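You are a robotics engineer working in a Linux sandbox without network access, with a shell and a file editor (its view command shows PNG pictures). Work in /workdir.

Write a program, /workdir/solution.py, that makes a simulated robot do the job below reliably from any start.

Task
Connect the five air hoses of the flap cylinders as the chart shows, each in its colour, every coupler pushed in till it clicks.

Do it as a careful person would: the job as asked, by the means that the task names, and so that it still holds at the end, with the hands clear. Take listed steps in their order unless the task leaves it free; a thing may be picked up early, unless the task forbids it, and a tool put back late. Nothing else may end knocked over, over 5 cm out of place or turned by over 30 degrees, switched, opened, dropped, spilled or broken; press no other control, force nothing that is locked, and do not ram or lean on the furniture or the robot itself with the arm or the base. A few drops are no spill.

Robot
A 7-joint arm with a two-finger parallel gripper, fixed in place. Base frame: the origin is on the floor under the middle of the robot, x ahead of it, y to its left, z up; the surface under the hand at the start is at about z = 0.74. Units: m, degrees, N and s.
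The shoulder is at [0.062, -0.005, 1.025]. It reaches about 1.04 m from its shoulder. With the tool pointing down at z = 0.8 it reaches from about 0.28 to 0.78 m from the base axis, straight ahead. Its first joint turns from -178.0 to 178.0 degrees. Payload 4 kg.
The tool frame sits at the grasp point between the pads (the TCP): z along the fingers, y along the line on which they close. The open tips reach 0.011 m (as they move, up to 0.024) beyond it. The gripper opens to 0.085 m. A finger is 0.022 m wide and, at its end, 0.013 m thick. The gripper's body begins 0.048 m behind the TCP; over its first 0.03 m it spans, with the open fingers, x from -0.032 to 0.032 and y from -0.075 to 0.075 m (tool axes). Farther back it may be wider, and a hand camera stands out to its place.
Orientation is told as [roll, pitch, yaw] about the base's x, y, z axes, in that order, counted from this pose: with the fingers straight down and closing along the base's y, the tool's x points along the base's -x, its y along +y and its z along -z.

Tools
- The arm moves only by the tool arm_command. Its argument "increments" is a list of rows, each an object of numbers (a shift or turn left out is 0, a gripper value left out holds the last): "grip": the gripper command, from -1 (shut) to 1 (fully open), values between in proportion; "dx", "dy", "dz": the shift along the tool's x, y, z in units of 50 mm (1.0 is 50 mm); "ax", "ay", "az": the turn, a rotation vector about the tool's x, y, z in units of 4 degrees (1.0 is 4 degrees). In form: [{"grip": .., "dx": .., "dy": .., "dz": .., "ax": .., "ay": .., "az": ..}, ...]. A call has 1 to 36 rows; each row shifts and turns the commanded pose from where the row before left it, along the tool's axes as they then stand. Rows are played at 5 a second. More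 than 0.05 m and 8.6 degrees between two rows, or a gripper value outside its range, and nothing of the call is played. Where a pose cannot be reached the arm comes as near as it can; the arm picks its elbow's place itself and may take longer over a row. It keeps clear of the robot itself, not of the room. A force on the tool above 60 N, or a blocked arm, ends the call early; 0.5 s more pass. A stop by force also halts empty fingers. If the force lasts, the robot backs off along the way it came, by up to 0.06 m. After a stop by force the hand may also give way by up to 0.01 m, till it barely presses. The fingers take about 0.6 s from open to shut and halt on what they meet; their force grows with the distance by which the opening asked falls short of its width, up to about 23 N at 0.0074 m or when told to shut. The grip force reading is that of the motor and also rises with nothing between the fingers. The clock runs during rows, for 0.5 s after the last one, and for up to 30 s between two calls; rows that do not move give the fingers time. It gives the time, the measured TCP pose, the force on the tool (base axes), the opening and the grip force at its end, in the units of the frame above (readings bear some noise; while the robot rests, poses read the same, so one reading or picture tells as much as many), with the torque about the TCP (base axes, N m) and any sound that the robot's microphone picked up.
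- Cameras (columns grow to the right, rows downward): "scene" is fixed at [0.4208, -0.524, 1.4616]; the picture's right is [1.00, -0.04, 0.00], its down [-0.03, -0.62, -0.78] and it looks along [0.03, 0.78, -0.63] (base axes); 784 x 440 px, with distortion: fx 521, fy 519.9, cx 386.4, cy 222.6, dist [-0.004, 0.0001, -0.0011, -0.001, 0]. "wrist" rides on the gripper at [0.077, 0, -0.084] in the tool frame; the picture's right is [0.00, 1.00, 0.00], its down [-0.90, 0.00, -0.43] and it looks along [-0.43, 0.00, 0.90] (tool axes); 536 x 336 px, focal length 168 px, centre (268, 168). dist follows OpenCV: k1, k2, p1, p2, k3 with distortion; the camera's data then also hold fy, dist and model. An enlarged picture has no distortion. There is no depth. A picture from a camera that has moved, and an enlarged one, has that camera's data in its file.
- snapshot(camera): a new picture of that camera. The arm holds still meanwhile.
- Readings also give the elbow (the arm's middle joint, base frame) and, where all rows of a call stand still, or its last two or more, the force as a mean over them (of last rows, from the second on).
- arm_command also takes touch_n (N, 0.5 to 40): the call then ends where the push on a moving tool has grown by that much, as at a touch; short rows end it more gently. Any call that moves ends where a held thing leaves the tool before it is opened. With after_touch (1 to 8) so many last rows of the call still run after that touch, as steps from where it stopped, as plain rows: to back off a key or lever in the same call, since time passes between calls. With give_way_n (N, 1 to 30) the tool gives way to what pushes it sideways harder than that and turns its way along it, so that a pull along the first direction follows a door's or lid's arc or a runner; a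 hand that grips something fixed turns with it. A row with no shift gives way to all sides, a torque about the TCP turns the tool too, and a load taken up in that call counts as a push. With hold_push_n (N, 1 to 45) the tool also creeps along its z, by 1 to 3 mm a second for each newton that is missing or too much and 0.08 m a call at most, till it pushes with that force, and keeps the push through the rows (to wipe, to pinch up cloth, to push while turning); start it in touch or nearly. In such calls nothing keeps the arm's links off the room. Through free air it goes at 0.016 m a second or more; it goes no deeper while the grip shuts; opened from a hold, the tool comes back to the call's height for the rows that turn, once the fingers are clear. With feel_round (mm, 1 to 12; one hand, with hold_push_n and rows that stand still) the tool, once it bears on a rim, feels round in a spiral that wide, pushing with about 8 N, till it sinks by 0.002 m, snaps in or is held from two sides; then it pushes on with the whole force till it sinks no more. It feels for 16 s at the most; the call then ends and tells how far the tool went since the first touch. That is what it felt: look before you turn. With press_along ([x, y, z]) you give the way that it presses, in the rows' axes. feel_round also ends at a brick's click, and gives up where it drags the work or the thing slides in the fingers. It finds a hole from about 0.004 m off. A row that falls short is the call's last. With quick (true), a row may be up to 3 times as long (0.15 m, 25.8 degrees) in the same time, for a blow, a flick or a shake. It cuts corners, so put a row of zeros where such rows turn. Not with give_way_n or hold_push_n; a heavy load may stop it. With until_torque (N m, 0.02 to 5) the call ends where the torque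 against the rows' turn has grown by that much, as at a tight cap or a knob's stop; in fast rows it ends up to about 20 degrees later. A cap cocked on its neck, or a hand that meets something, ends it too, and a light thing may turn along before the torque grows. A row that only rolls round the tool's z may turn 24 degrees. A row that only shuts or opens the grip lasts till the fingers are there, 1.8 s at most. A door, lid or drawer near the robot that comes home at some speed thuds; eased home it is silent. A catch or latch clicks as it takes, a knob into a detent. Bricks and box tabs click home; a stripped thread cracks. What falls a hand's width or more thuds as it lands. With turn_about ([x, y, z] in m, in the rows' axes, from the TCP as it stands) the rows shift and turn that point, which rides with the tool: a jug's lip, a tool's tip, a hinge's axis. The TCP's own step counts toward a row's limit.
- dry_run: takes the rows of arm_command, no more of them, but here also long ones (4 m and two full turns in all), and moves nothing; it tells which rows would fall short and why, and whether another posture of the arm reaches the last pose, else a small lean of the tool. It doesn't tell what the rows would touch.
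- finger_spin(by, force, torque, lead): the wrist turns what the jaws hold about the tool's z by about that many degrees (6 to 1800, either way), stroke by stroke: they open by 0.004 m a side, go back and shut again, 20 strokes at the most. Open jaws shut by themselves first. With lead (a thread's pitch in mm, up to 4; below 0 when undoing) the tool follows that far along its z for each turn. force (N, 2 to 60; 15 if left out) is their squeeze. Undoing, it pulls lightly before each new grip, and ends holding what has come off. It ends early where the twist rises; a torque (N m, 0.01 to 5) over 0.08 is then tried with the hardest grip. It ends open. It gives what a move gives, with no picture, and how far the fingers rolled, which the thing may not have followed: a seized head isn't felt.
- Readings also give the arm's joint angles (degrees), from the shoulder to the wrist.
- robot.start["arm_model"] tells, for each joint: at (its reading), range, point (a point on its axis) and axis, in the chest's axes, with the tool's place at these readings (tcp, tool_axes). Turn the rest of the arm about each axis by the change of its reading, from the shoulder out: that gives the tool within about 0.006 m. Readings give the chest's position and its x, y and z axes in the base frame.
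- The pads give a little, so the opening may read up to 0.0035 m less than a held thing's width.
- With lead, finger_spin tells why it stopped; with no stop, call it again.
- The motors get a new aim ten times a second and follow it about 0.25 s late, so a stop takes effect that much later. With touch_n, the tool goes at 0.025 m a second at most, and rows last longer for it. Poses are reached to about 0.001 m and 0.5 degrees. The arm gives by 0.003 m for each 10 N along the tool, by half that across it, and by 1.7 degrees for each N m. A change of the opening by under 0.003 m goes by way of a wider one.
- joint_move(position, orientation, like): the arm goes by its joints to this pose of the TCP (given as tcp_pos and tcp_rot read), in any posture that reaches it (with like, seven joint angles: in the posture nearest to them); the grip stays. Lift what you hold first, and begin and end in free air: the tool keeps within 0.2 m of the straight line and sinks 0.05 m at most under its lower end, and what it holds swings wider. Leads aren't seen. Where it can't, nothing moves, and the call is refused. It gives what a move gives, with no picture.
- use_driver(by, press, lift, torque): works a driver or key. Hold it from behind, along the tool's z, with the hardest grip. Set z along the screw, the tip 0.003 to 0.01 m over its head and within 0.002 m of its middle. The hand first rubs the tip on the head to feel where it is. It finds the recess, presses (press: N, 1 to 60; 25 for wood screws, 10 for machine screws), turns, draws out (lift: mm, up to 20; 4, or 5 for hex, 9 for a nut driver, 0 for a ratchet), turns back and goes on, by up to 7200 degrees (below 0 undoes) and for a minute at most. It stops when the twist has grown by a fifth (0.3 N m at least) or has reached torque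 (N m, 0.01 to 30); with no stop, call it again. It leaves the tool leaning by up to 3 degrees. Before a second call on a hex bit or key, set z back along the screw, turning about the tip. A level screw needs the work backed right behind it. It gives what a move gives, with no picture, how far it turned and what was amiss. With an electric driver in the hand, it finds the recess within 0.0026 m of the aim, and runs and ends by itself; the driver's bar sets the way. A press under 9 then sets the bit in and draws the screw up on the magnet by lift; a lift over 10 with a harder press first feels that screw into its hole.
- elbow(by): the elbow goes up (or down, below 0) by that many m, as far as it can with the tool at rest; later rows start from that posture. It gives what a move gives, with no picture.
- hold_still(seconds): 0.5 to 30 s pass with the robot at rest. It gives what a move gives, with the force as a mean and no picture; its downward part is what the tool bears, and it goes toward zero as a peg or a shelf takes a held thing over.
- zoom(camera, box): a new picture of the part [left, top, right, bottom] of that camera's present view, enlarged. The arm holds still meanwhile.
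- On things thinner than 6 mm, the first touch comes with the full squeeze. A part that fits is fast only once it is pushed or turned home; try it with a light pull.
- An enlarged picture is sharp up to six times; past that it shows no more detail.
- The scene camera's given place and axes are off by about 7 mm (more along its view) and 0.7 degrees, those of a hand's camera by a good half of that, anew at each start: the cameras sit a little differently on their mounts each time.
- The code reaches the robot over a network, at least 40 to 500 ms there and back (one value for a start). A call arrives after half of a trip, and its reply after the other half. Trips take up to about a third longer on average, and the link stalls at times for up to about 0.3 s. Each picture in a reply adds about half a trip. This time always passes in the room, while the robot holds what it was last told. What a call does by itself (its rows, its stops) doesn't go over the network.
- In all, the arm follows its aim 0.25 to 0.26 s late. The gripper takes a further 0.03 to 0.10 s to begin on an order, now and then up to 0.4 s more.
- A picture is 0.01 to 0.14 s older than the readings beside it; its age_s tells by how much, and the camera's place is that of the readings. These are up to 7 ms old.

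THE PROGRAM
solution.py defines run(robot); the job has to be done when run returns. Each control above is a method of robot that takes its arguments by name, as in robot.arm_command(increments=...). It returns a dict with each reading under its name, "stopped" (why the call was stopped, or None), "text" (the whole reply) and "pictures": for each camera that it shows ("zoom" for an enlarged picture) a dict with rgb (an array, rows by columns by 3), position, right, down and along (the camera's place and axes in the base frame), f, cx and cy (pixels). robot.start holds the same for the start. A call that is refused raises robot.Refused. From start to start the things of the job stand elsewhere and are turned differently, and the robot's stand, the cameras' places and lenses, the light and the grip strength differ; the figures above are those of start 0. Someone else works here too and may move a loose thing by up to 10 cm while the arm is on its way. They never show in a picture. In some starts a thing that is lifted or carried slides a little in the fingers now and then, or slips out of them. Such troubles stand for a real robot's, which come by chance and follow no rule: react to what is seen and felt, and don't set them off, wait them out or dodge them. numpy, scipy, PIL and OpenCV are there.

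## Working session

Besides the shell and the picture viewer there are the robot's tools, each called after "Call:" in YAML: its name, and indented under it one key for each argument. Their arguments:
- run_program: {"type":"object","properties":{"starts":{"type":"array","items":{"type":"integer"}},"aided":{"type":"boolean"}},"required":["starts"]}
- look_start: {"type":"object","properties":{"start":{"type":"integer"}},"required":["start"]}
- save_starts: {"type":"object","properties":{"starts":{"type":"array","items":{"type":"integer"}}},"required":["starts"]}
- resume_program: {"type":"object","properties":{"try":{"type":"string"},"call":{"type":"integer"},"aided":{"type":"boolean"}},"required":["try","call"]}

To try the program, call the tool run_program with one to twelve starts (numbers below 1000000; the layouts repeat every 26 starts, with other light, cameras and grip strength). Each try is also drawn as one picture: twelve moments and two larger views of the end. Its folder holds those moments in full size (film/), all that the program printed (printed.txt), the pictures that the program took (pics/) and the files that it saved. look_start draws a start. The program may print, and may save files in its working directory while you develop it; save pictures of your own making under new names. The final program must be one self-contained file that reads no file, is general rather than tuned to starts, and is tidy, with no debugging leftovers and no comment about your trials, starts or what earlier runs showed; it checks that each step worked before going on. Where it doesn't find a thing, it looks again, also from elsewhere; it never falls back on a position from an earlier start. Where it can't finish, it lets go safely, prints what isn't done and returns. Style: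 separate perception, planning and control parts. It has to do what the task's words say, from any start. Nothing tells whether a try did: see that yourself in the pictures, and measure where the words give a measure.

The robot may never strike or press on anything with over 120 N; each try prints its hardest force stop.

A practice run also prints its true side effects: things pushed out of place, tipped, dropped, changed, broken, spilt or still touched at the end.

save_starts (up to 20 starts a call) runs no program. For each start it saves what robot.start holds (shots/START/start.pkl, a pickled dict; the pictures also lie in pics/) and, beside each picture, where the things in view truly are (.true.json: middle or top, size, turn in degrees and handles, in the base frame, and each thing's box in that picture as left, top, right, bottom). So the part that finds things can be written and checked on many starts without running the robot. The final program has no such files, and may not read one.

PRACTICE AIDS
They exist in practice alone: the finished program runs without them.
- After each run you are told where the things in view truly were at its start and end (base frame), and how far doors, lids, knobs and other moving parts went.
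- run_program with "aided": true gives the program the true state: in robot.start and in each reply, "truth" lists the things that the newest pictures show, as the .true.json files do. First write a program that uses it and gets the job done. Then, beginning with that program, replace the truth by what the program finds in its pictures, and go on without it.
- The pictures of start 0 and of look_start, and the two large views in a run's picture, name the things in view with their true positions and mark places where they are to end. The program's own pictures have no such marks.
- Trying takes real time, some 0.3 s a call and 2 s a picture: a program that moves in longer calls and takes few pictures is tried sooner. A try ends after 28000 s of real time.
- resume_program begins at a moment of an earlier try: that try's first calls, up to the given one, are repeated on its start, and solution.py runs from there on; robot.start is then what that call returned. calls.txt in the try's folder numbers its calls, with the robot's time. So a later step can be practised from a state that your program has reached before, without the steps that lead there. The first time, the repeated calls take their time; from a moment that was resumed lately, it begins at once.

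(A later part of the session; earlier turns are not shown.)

View /tmp/a.png

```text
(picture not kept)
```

```bash
cd /workdir && cat dev/src/10_base.py
```

```text
"""Connects the five air hoses of the flap cylinders as the chart shows.

The file has four parts: the shapes of the things, perception, planning and control.
Lengths are in metres, angles in degrees and forces in newtons.
"""
from collections import Counter
from dataclasses import astuple, dataclass, field, replace
from functools import cached_property, lru_cache
from itertools import combinations, product

import cv2
import numpy as np
from scipy import ndimage
from scipy.optimize import least_squares
from scipy.spatial.transform import Rotation

# ======================================================================================
# Shapes of the things
# ======================================================================================

# The rig's own frame has its origin in the mouth of the port IN; u runs to the right along
# the row of ports, v away from the robot and z up.
PORTS = {
    "left ROD": (-0.305, 0.0), "left REAR": (-0.185, 0.0),
    "A": (-0.088, 0.0), "B": (-0.044, 0.0), "IN": (0.0, 0.0), "C": (0.044, 0.0), "D": (0.088, 0.0),
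    "right REAR": (0.185, 0.0), "right ROD": (0.305, 0.0),
    "AIR": (-0.165, 0.095),
}
RING_INNER, RING_OUTER = 0.0084, 0.012
BENCH_Z, PLATE_Z = -0.0495, -0.0435
NOMINAL_BENCH_HEIGHT = 0.74
BENCH_FRONT, BENCH_SIDE = -0.255, 0.53     # the bench reaches at least this far toward the robot and to the sides
PLATE = (-0.405, 0.405, -0.055, 0.125)
CHART_FOOT, CHART_LEAN = 0.15, 0.36

# Solid parts as (u from, u to, v from, v to, top).
RIG_PARTS = [
    (*PLATE, PLATE_Z),
    (-0.110, 0.110, -0.021, 0.021, 0.0),       # valve block
    (-0.102, 0.102, 0.021, 0.076, 0.0),        # its solenoids
    (-0.325, -0.165, -0.020, 0.020, 0.0),      # cylinders
    (0.165, 0.325, -0.020, 0.020, 0.0),
    (-0.390, -0.325, -0.013, 0.013, -0.008),   # their rods
    (0.325, 0.390, -0.013, 0.013, -0.008),
    (-0.245, -0.144, 0.072, 0.118, 0.0),       # regulator
    (-0.236, -0.198, 0.077, 0.113, 0.030),     # its knob
    (-0.234, -0.196, 0.058, 0.072, 0.008),     # its gauge
]
RIG_BOXES = np.array([[(u0, v0, -1.0), (u1, v1, top)] for u0, u1, v0, v1, top in RIG_PARTS])

# A coupler along its axis, counted from its middle toward its tip.
TIP, NUT_FACE, SLEEVE_FRONT, SLEEVE_BACK, CONE_BACK = 0.0235, 0.0105, 0.0015, -0.0175, -0.0235
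SLEEVE_RADIUS, CONE_RADIUS, HOSE_RADIUS = 0.007, 0.0039, 0.003
TAPER, NIPPLE_RADIUS, TIP_RADIUS = 0.021, 0.0035, 0.0022
SEATED_HEIGHT = 0.0118
HOSE_LENGTH = 0.338
COLOURS = ("red", "blue", "yellow")

# The hand in the tool frame.
TOOL_DOWN = np.diag([-1.0, 1.0, -1.0])
CAMERA_PLACE = np.array([0.0768, 0.0, -0.0841])
CAMERA_AXES = np.array([[0.0, 1.0, 0.0], [-0.9025, 0.0, -0.4307], [-0.4307, 0.0, 0.9025]]).T
FULL_OPENING = 0.0854
PAD_HALF_WIDTH, PAD_END = 0.011, 0.0238
WRIST_BEHIND_TCP = 0.3095

SHOULDER = np.array([0.06, 0.0, 1.025])
UPPER_ARM, FOREARM = 0.421, 0.314
MAST = np.array([-0.047, 0.167])     # the camera mast on the robot's stand
ARM_STIFFNESS = 1400.0
SAFE_HEIGHT = 1.04       # at which the TCP passes over plugged hoses and the chart

UP = np.array([0.0, 0.0, 1.0])


# ======================================================================================
# Geometry
# ======================================================================================

def unit(v):
    v = np.asarray(v, float)
    return v / np.maximum(np.linalg.norm(v, axis=-1, keepdims=True), 1e-12)


def turn(rotation_vector):
    """The matrix of a rotation vector in degrees."""
    return Rotation.from_rotvec(rotation_vector, degrees=True).as_matrix()


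def level(azimuth):
    return np.array([np.cos(np.radians(azimuth)), np.sin(np.radians(azimuth)), 0.0])


def azimuth_of(v):
    return float(np.degrees(np.arctan2(v[1], v[0])))


def angle_between(a, b):
    return float(np.degrees(np.arccos(np.clip(unit(a) @ unit(b), -1.0, 1.0))))


def wrapped(angle):
    return (angle + 180.0) % 360.0 - 180.0


def ramp(x, zero, one):
    """Rises from 0 where x is at the first value to 1 where it is at the second."""
    return np.clip((x - zero) / (one - zero), 0.0, 1.0)


def dot(a, b):
    return np.sum(a * b, axis=-1)


def distance(a, b):
    return np.linalg.norm(np.subtract(a, b), axis=-1)


def box_distance(points, boxes):
    """The distance of points from the nearest of boxes (low corner, high corner); below zero inside."""
    flat, boxes = np.float32(points.reshape(-1, 3).T.copy()), np.float32(boxes)[..., None]
    x, y, z = (np.maximum(boxes[:, 0, k] - flat[k], flat[k] - boxes[:, 1, k]) for k in range(3))
    outside = np.sqrt(np.maximum(x, 0) ** 2 + np.maximum(y, 0) ** 2 + np.maximum(z, 0) ** 2)
    return (outside + np.minimum(np.maximum(np.maximum(x, y), z), 0)).min(axis=0).reshape(points.shape[:-1])


def turn_onto(a, b):
    """The least rotation that takes direction a to direction b."""
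    return turn(unit(np.cross(a, b)) * angle_between(a, b))


def across(axis):
    """Two unit vectors at right angles to an axis (or to each of an array of axes)."""
    axis = np.asarray(axis, float)
    helper = np.where(np.abs(axis[..., 2:]) < 0.9, UP, np.array([1.0, 0.0, 0.0]))
    first = unit(np.cross(axis, helper))
    return first, np.cross(axis, first)


def spread_directions(count):
    """Unit vectors spread evenly over the sphere."""
    k = np.arange(count) + 0.5
    z, phi = 1 - 2 * k / count, np.pi * (1 + 5 ** 0.5) * k
    return np.column_stack([np.sqrt(1 - z * z) * np.cos(phi), np.sqrt(1 - z * z) * np.sin(phi), z])


@dataclass
class Pose:
    """A pose of the tool: the place of the TCP and the tool's axes as columns."""
    place: np.ndarray
    axes: np.ndarray

    @classmethod
    def read(cls, reply):
        rotation = Rotation.from_euler("xyz", reply["tcp_rot"], degrees=True).as_matrix()
        return cls(np.array(reply["tcp_pos"], float), rotation @ TOOL_DOWN)

    @classmethod
    def compose(cls, place, yaw, swing):
        """The tool turned by yaw about the vertical, then swung by a level rotation vector."""
        return cls(np.asarray(place, float), turn(swing) @ turn(yaw * UP) @ TOOL_DOWN)

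    def yaw_and_swing(self):
        fingers = self.axes[:, 2]
        swing = unit(np.cross(-UP, fingers)) * angle_between(-UP, fingers)
        return azimuth_of(-(turn(-swing) @ self.axes[:, 0])), swing

    def shifted(self, shift):
        return Pose(self.place + shift, self.axes)

    def to_base(self, points):
        return self.place + np.asarray(points) @ self.axes.T

    def to_tool(self, points):
        return (np.asarray(points) - self.place) @ self.axes

    def turned(self, yaw):
        return Pose(self.place, turn(yaw * UP) @ self.axes)

    def wrist(self):
        return self.place - WRIST_BEHIND_TCP * self.axes[:, 2]


@dataclass
class Rig:
    """Where the plate with the ports stands, and each port's measured offset from the drawing."""
    origin: np.ndarray
    yaw: float
    offsets: dict = field(default_factory=dict)

    def __post_init__(self):
        self.axes = turn(self.yaw * UP)
        self.right, self.back = self.axes[:, 0], self.axes[:, 1]

    def to_base(self, points):
        return self.origin + np.asarray(points, float) @ self.axes.T

    def to_rig(self, points):
        return (np.asarray(points) - self.origin) @ self.axes

    def port(self, name):
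        return self.to_base([*PORTS[name], 0.0]) + self.offsets.get(name, 0.0)

    def seated(self, name, colour):
        """A coupler as it sits in a port."""
        return Coupler(colour, self.port(name) + SEATED_HEIGHT * UP, -UP)

    def clearance(self, points):
        """The distance of points from the bench and the rig; below zero inside them."""
        local = self.to_rig(points)
        return np.minimum(box_distance(local, RIG_BOXES), local[..., 2] - BENCH_Z)

    def chart_clearance(self, points):
        """The distance of points from the strip behind the plate in which the chart stands."""
        local = self.to_rig(points)
        height = local[..., 2] - BENCH_Z
        return np.maximum(CHART_FOOT + CHART_LEAN * height - local[..., 1], height - 0.27)


@dataclass(eq=False)
class Coupler:
    """A coupler by its middle and the direction in which its tip points."""
    colour: str
    middle: np.ndarray
    axis: np.ndarray

    def at(self, along):
        return self.middle + np.multiply.outer(along, self.axis)

    def in_base(self, pose):
        return Coupler(self.colour, pose.to_base(self.middle), pose.axes @ self.axis)

    def in_tool(self, pose):
        return Coupler(self.colour, pose.to_tool(self.middle), self.axis @ pose.axes)


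@dataclass(eq=False)
class Hose:
    """What is seen of a hose: its line (from a port, if it has one), its loose couplers and its ports."""
    colour: str
    line: np.ndarray
    loose: list
    ports: list

    @property
    def whole(self):
        return len(self.loose) + len(self.ports) == 2


@dataclass(frozen=True)
class Link:
    """A line of the chart."""
    colour: str
    ports: tuple

    def __str__(self):
        return f"{self.colour} hose from {self.ports[0]} to {self.ports[1]}"

    @property
    def middle(self):
        """Where it is along the row of ports."""
        return (PORTS[self.ports[0]][0] + PORTS[self.ports[1]][0]) / 2


@dataclass
class Bench:
    """What is known: the rig, the colour of the coupler in each port, the hoses, and where grasps failed."""
    rig: Rig
    plugged: dict = field(default_factory=dict)
    hoses: list = field(default_factory=list)
    mishaps: list = field(default_factory=list)

    def done_ends(self, link):
        return [port for port in link.ports if port in self.plugged]
```

```bash
cd /workdir && cat dev/src/45_joints.py dev/src/50_path.py dev/src/60_arm.py dev/src/65_scout.py
```

```text
def raised_posture(bearing, roll=0.0):
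    """The joints for the hand pointing down from high up."""
    return np.array([bearing, 10.0, 0.0, 85.0, 0.0, 80.0, roll])


class Linkage:
    """The arm's joints, and where they put the tool."""

    def __init__(self, start):
        model = start["arm_model"]
        chest = Pose(np.array(start["chest position"]), np.array(start["chest axes"]).T)
        self.at, self.limits = np.array(model["at"]), np.array(model["range"]).T
        self.points, self.axes = chest.to_base(model["point"]), unit(model["axis"] @ chest.axes.T)
        self.tool = Pose.read(start)

    def chain(self, joints):
        """The tool's pose, and a point on each joint's axis with that axis."""
        link, points, axes = Pose(np.zeros(3), np.eye(3)), [], []
        for point, axis, rotation in zip(self.points, self.axes, turn(self.axes * (joints - self.at)[:, None])):
            points.append(link.to_base(point))
            axes.append(link.axes @ axis)
            link = Pose(link.to_base(point - rotation @ point), link.axes @ rotation)
        return Pose(link.to_base(self.tool.place), link.axes @ self.tool.axes), points, axes

    def place(self, joints):
        """The tool's pose, and its shift and spin for a radian of each joint."""
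        pose, points, axes = self.chain(joints)
        return pose, np.vstack([np.cross(axes, pose.place - points).T, np.transpose(axes)])

    def reach(self, joints, goal, free=1.0):
        """The joints after the least motion of the free ones to a pose, or None."""
        for _ in range(20):
            pose, rates = self.place(joints)
            error = np.concatenate([goal.place - pose.place, Rotation.from_matrix(goal.axes @ pose.axes.T).as_rotvec()])
            if np.linalg.norm(error) < 0.002:
                return joints
            rates = rates * free
            step = np.degrees(rates.T @ np.linalg.solve(rates @ rates.T + 1e-4 * np.eye(6), error))
            joints = joints + step / max(np.abs(step).max() / 25.0, 1.0)
        return None

    def posture(self, pose, swivel=0.0):
        """The joints for a pose with the elbow up, or swivelled by so much; None where it is out of reach."""
        seed = np.array([bearing_of(pose), 20.0, swivel, 90.0, 0.0, 70.0, winding_of(pose) - 180.0])
        joints = self.reach(seed, pose, np.arange(7) != 2)
        return None if joints is None or self.awkwardness(wrapped(joints)[None]) == np.inf else wrapped(joints)

    def awkwardness(self, track):
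        """How near a row of postures comes to the joints' ends and the mast, and how fast it swings the joints."""
        margins = np.minimum(track - self.limits[0], self.limits[1] - track).min(axis=0)
        if margins.min() < 2.0:
            return np.inf
        fastest = np.abs(np.diff(track, axis=0)).max(initial=0.0)
        sideways = np.abs(track[:, 2]).max()
        gap = min(mast_gap(*self.chain(joints)[1][1::2]) for joints in track[::2])
        return (3 * crowding(margins, np.array([25, 20, 25, 8, 30, 12, 30])).sum()
                + (fastest / 35.0) ** 2 + (sideways / 110.0) ** 4 + 1.5 * crowding(gap - 0.055, 0.045))

    def rehearse(self, poses):
        """The best posture from which to go through the poses, with its awkwardness."""
        options = [(np.inf, None)]
        for swivel in (0.0, 35.0, -35.0):
            track = [self.posture(poses[0], swivel)]
            for pose in poses[1:]:
                if track[-1] is not None:
                    track.append(self.reach(track[-1], pose))
            if track[-1] is not None:
                options.append((self.awkwardness(np.array(track)) + abs(swivel) / 350.0, track[0]))
            if options[-1][0] < 0.3:
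                break
        return min(options, key=lambda option: option[0])


# ======================================================================================
# Planning: paths
# ======================================================================================

def path(start, goal, yaw_turn=0.0, step=0.04, turn_step=8.0):
    """Poses, one a row, that ease from start to goal, turning by about so much round the vertical."""
    (yaw, swing), (goal_yaw, goal_swing) = start.yaw_and_swing(), goal.yaw_and_swing()
    yaw_turn += wrapped(goal_yaw - yaw - yaw_turn)

    def at(share):
        return Pose.compose(start.place + share * (goal.place - start.place),
                            yaw + share * yaw_turn, swing + share * (goal_swing - swing))

    axes = Rotation.from_matrix([at(share).axes for share in np.linspace(0.0, 1.0, 13)])
    fastest_turn = 12 * np.degrees((axes[:-1].inv() * axes[1:]).magnitude().max())
    rows = max(distance(goal.place, start.place) / step, fastest_turn / turn_step)
    count = int(np.ceil(rows)) + 1 if rows > 1 else 1
    speeds = np.minimum(np.minimum(np.arange(1, count + 1), np.arange(count, 0, -1)), 2)
    return [at(share) for share in np.cumsum(speeds) / speeds.sum()]


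def path_through(*stops, step=0.02):
    return [pose for start, goal in zip(stops, stops[1:]) for pose in path(start, goal, step=step)]


def carrying_route(obstacles, start, goal, yaw_turn, held):
    """A path that rises, crosses and sinks, as low as the things on the bench allow; None if there is none."""
    speed, opening = {"step": 0.025, "turn_step": 6.0}, 2 * SLEEVE_RADIUS
    ends = [obstacles.room(pose, opening, held) for pose in (start, goal)]
    fixed_gap = min(0.02, *(0.7 * room.fixed - 0.001 for room in ends))
    loose_gap = min(0.02, *(room.loose - 0.004 for room in ends))
    lowest, found = min(start.place[2], goal.place[2]), []
    for height in np.arange(lowest, max(obstacles.rig.origin[2] + 0.16, lowest) + 0.001, 0.035):
        first, second = (pose.shifted(max(height - pose.place[2], 0.0) * UP) for pose in (start, goal))
        crossing = [clear_of_shoulder(pose) for pose in path(first, second, yaw_turn, **speed)]
        poses = ((path(start, first, **speed) if height > start.place[2] else []) + crossing
                 + (path(crossing[-1], goal, **speed) if distance(crossing[-1].place, goal.place) > 1e-6 else []))
        rooms = [obstacles.room(pose, opening, held) for pose in poses]
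        if min(room.fixed for room in rooms) >= fixed_gap:
            lacking = sum(max(loose_gap - room.loose, 0.0) for room in rooms)
            if lacking == 0:
                return poses
            found.append((lacking + 0.05 * height, poses))
    return min(found, key=lambda f: f[0])[1] if found else None


def retreat(pose):
    """Poses in which the hand draws back along its fingers, trailing behind the wrist, till it is high up."""
    goal = np.append(SHOULDER[:2] + 0.4 * level(bearing_of(pose))[:2], SAFE_HEIGHT + WRIST_BEHIND_TCP + 0.05)
    poses = [pose]
    for step in np.minimum(0.01 + 0.004 * np.arange(30), 0.035):
        if pose.place[2] >= SAFE_HEIGHT:
            break
        way = unit(unit(goal - pose.wrist()) - ramp(step, 0.04, 0.015) * 1.5 * pose.axes[:, 2])
        wrist = clear_of_shoulder(pose.shifted(step * way)).wrist()
        fingers = unit(pose.place - wrist)
        pose = Pose(wrist + WRIST_BEHIND_TCP * fingers, turn_onto(pose.axes[:, 2], fingers) @ pose.axes)
        poses.append(pose)
    return poses


def approach(pose, winding):
    """Poses that come down from high up to a pose at which the hand is wound by about so much."""
    poses = retreat(pose)[::-1]
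    winding = winding_of(poses[0], winding)
    unwound = poses[0].turned(np.clip(winding, 35.0, 325.0) - winding)
    return [unwound, *path(unwound, poses[0]), *poses[1:]]


# ======================================================================================
# Planning: where to look from
# ======================================================================================

def looking_pose(rig, target, slant, yaw, span, above_axis=18.0):
    """The tool's pose at which the camera sees the target clear of the fingers.

    The line of sight slants from straight down toward the rig's back and right; the yaw is against the rig.
    """
    sight = turn(slant[0] * rig.right - slant[1] * rig.back) @ -UP
    axes = Pose.compose(np.zeros(3), rig.yaw + 90.0 + yaw, np.zeros(3)).axes
    axes = turn_onto(axes @ CAMERA_AXES @ turn([above_axis, 0.0, 0.0])[:, 2], sight) @ axes
    return clear_of_shoulder(Pose(target - span * sight - axes @ CAMERA_PLACE, axes))


def viewpoints(linkage, rig, target, slants, span, yaw=180.0, lowest=SAFE_HEIGHT, above_axis=18.0):
    """Postures from which a place is seen along about the given lines of sight."""
    def tour(change):
        poses = [looking_pose(rig, target, np.add(slant, change[:2]), yaw + change[2], span, above_axis)
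                 for slant in slants]
        return [pose.shifted(pose.axes[:, 2] * max(lowest - pose.place[2], 0.0) / pose.axes[2, 2]) for pose in poses]

    def cost(change):
        return np.sum((np.array(change) / 25.0) ** 2) + sum(
            8 * strain(pose) ** 2 + 8 * overwound(winding_of(pose)) + 3 * crowding(distance(pose.wrist()[:2], SHOULDER[:2]), 0.2)
            + 12 * crowding(mast_gap(SHOULDER, pose.wrist()) - 0.08, 0.05) for pose in tour(change))

    best = []
    for change in sorted(product((0, -10, 10, -20, 20), (0, -12, 12, 24), (0, -20, 20)), key=cost)[:15]:
        best = max(best, [joints for joints in map(linkage.posture, tour(change)) if joints is not None], key=len)
        if len(best) == len(slants):
            break
    return best


# ======================================================================================
# Control: the arm
# ======================================================================================

class Setback(Exception):
    """A step didn't work and may be tried anew."""


def rows_along(start, poses, split=True):
    """The rows of arm_command that lead from a pose through the given ones."""
    rows = []
    for pose in poses:
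        spin = Rotation.from_matrix(start.axes.T @ pose.axes).as_rotvec(degrees=True)
        count = 1 + int(max(distance(start.place, pose.place) / 0.049, np.linalg.norm(spin) / 8.5)) * split
        for k in range(count):
            shift = start.to_tool(pose.place) @ turn(spin * k / count)
            values = np.concatenate([shift / 0.05, spin / 4.0]) / count
            rows.append(dict(zip(("dx", "dy", "dz", "ax", "ay", "az"), map(float, values))))
        start = pose
    return rows


class Arm:
    """Moves the robot, takes its pictures and keeps its last readings and what it has heard."""

    def __init__(self, robot):
        self.robot, self.linkage = robot, Linkage(robot.start)
        self.mount, self.tint = np.zeros(6), None
        self.clicks = self.pops = 0
        self.reply = robot.start

    def call(self, control, **arguments):
        reply = getattr(self.robot, control)(**arguments)
        heard = " ".join(line for line in reply["text"].splitlines() if line.startswith("heard"))
        self.clicks += heard.count("snap") + heard.count("click")
        self.pops += heard.count("pop")
        if "tcp_pos" in reply:
            self.reply = reply
        return reply

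    @property
    def pose(self):
        return Pose.read(self.reply)

    @property
    def opening(self):
        return self.reply["opening"]

    @property
    def upward_force(self):
        return self.reply["force"][2]

    def holds(self, width):
        return abs(self.opening - width + 0.0005) < 0.003

    def set_opening(self, width):
        self.call("arm_command", increments=[{"grip": float(np.clip(2 * width / FULL_OPENING - 1, -1.0, 1.0))}])

    def play(self, poses, **options):
        """Goes through the poses, one a row. Tells whether it got to the last."""
        rows = rows_along(self.pose, poses) + [{}]
        for first in range(0, len(rows), 36):
            reply = self.call("arm_command", increments=rows[first:first + 36], **options)
            if reply["stopped"] or "out of reach" in reply["text"]:
                return False
        return True

    def go(self, goal, step=0.02, turn_step=6.0):
        return self.play(path(self.pose, goal, step=step, turn_step=turn_step))

    def align(self, point, goal, within):
        """Shifts the hand till the readings put a point of the tool frame at a goal near by."""
        for gain in (0.8, 0.6, 0.6):
            lacking = goal - self.pose.to_base(point)
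            if np.linalg.norm(lacking * [1, 1, 0.4]) > within:
                self.play([self.pose.shifted(gain * lacking)])

    def creep(self, shift, force, step=0.002):
        """Goes straight by a shift. Tells whether a push of that force stopped it."""
        count = int(np.ceil(np.linalg.norm(shift) / step))
        self.play([self.pose.shifted(shift * k / count) for k in range(1, count + 1)], touch_n=force)
        return bool(self.reply["stopped"])

    def can_follow(self, poses):
        """Whether the arm can go through the poses from where it is."""
        picked = [poses[k] for k in np.unique(np.linspace(0, len(poses) - 1, 36).round().astype(int))]
        try:
            return "short" not in self.call("dry_run", increments=rows_along(self.pose, picked, split=False))["text"]
        except self.robot.Refused:
            return False

    def withdraw(self):
        """Draws the hand back from the things and up."""
        if self.pose.place[2] < SAFE_HEIGHT - 0.01:
            self.play(retreat(self.pose)[1:])
        for _ in range(2):
            if self.pose.place[2] < SAFE_HEIGHT - 0.01:
                self.go(clear_of_shoulder(self.pose.shifted((SAFE_HEIGHT - self.pose.place[2]) * UP)))

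    def move_joints(self, posture):
        goal = self.linkage.place(posture)[0]
        angles = Rotation.from_matrix(goal.axes @ TOOL_DOWN).as_euler("xyz", degrees=True)
        try:
            return not self.call("joint_move", position=goal.place.tolist(), orientation=angles.tolist(),
                                 like=posture.tolist())["stopped"]
        except self.robot.Refused:
            return False

    def swing_to(self, posture):
        """Goes into a posture in free air; where there is no way, it sets out anew from above the bench."""
        if self.move_joints(posture):
            return True
        joints = self.reply["joint angles"]
        above = raised_posture(30.0, (joints[6] + posture[6]) / 2)
        if not self.move_joints(above):
            self.go(Pose.compose(self.linkage.place(above)[0].place, self.pose.yaw_and_swing()[0], np.zeros(3)), 0.04, 8.0)
        return self.move_joints(posture)

    def look(self, point, zoom):
        """A picture of the wrist camera, enlarged around a point."""
        right, down, along = (self.pose.axes @ CAMERA_AXES).T
        camera = View({**self.robot.start["pictures"]["wrist"], "position": self.pose.to_base(CAMERA_PLACE),
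                       "right": right, "down": down, "along": along}, self.mount)
        size = np.array([camera.width, camera.height])
        half = np.ceil(size / zoom / 2)
        middle = np.clip(camera.project(point).round(), half, size - half)
        box = [int(k) for k in (*(middle - half), *(middle + half))]
        return View(self.call("zoom", camera="wrist", box=box)["pictures"]["zoom"], self.mount, self.tint)

    def views_of(self, rig, target, slants, span, zoom, **options):
        """Pictures of a place in the rig's frame along several lines of sight."""
        target = rig.to_base(target)
        postures = viewpoints(self.linkage, rig, target, slants, span, **options)
        return [self.look(target, zoom) for posture in postures if self.swing_to(posture)]


# ======================================================================================
# Control: looking about
# ======================================================================================

# For measuring the rig: where to look (u, v), with which yaw and at which slant.
RIG_LOOKS = ((-0.19, 0.03, -35, 35), (-0.19, 0.03, -90, 0), (0.0, 0.0, 180, 0),
             (0.2, 0.0, 90, 0), (0.2, 0.0, 10, 35), (0.0, 0.0, 45, 35))
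SURVEY_SLANTS = (((16, 20), (16, -20), (-16, 0)), ((30, 0), (0, -22), (0, 22)))


def rough_rigs(arm):
    """Rough poses of the rig: from the first pictures, then from new ones with the arm elsewhere."""
    yield find_plate([View(arm.robot.start["pictures"]["scene"])], NOMINAL_BENCH_HEIGHT)
    for bearing in (40.0, 0.0, 75.0, -45.0):
        if arm.swing_to(raised_posture(bearing)):
            for camera in ("scene", "wrist"):
                yield find_plate([View(arm.call("snapshot", camera=camera)["pictures"][camera])], NOMINAL_BENCH_HEIGHT)


def find_rig(arm):
    """The rig, measured together with the wrist camera's mount and tint; or None."""
    for rough in filter(None, rough_rigs(arm)):
        views = [view for u, v, yaw, slant in RIG_LOOKS for view in arm.views_of(
            rough, [u, v, 0.0], [(slant, 0)], 0.28, 2.0, yaw=yaw, lowest=0.96, above_axis=12.0)]
        rig, mount, sightings = measure_rig(views, rough) if len(views) > 2 else (None, None, 0)
        if sightings >= 15:
            arm.mount, arm.tint = mount, measure_tint(views)
            print(f"found the rig from {sightings} sightings of its ports")
            return rig
    return None


def find_links(arm, rig):
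    """The links of the chart, or none; where they aren't clear, it looks again at what it saw of them."""
    u = 0.08
    for slant, zoom, elsewhere in (((45, 0), 1.6, -0.2), ((40, 10), 1.9, 0.3), ((52, -10), 1.4, 0.0), ((35, 0), 2.1, 0.0)):
        for view in arm.views_of(rig, [u, 0.2, 0.09], [slant], 0.5, zoom):
            lines = chart_lines(view, rig)
            if links := links_of(lines, rig):
                print("the chart shows: " + "; ".join(map(str, links)))
                return links
            u = np.mean([rig.to_rig(ends)[:, 0] for _, ends in lines]) if lines else elsewhere
    return []


def survey(arm, bench, place, slants):
    """Looks at a part of the bench and renews what is known of the hoses. Gives those that it saw."""
    views = arm.views_of(bench.rig, [*place, -0.01], slants, 0.44, 1.7)
    found = find_hoses(views, bench) if len(views) > 1 else []
    bench.hoses = found + [hose for hose in bench.hoses
                           if np.mean(sum(view.shows(view.project(hose.line)) for view in views) >= 2) < 0.3]
    return found


def search(arm, bench, links):
    """The hose for each link that has one in sight. Looks again, also elsewhere, till one shows a loose coupler."""
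    side, done = np.sign(links[0].middle), bench.done_ends(links[0])
    home = (0.4 * PORTS[done[0]][0] + 0.6 * links[0].middle, -0.08) if done else (0.21 * side, -0.12)
    looks = [(home, 0), (home, 1), ((0.36 * side, -0.22), 0), ((-0.21 * side, -0.12), 0), ((0.1 * side, -0.05), 1)]
    picks = {}
    for count, (place, slants) in enumerate(looks):
        for hose in picks.values():
            place = bench.rig.to_rig(hose.line[[0, -1]]).mean(axis=0)[:2]
        found = survey(arm, bench, place, SURVEY_SLANTS[slants])
        picks = {link: hose for link in links if (hose := hose_for(link, found, bench, anywhere=count > 2))}
        if any(hose.loose or slants and len(hose.line) > 30 for hose in picks.values()):
            break
    return picks


def inspect(arm, bench):
    """Looks at the plugged ports, and counts those as open again whose coupler isn't home."""
    for u in (-0.17, 0.17):
        views = arm.views_of(bench.rig, [u, 0.0, 0.02], ((15, 0), (35, 20), (35, -20)), 0.42, 2.4)
        for port in unseated(views, bench, suspect=arm.pops > 0):
            print(f"the coupler in {port} has come out")
            del bench.plugged[port]
    arm.pops = 0
```

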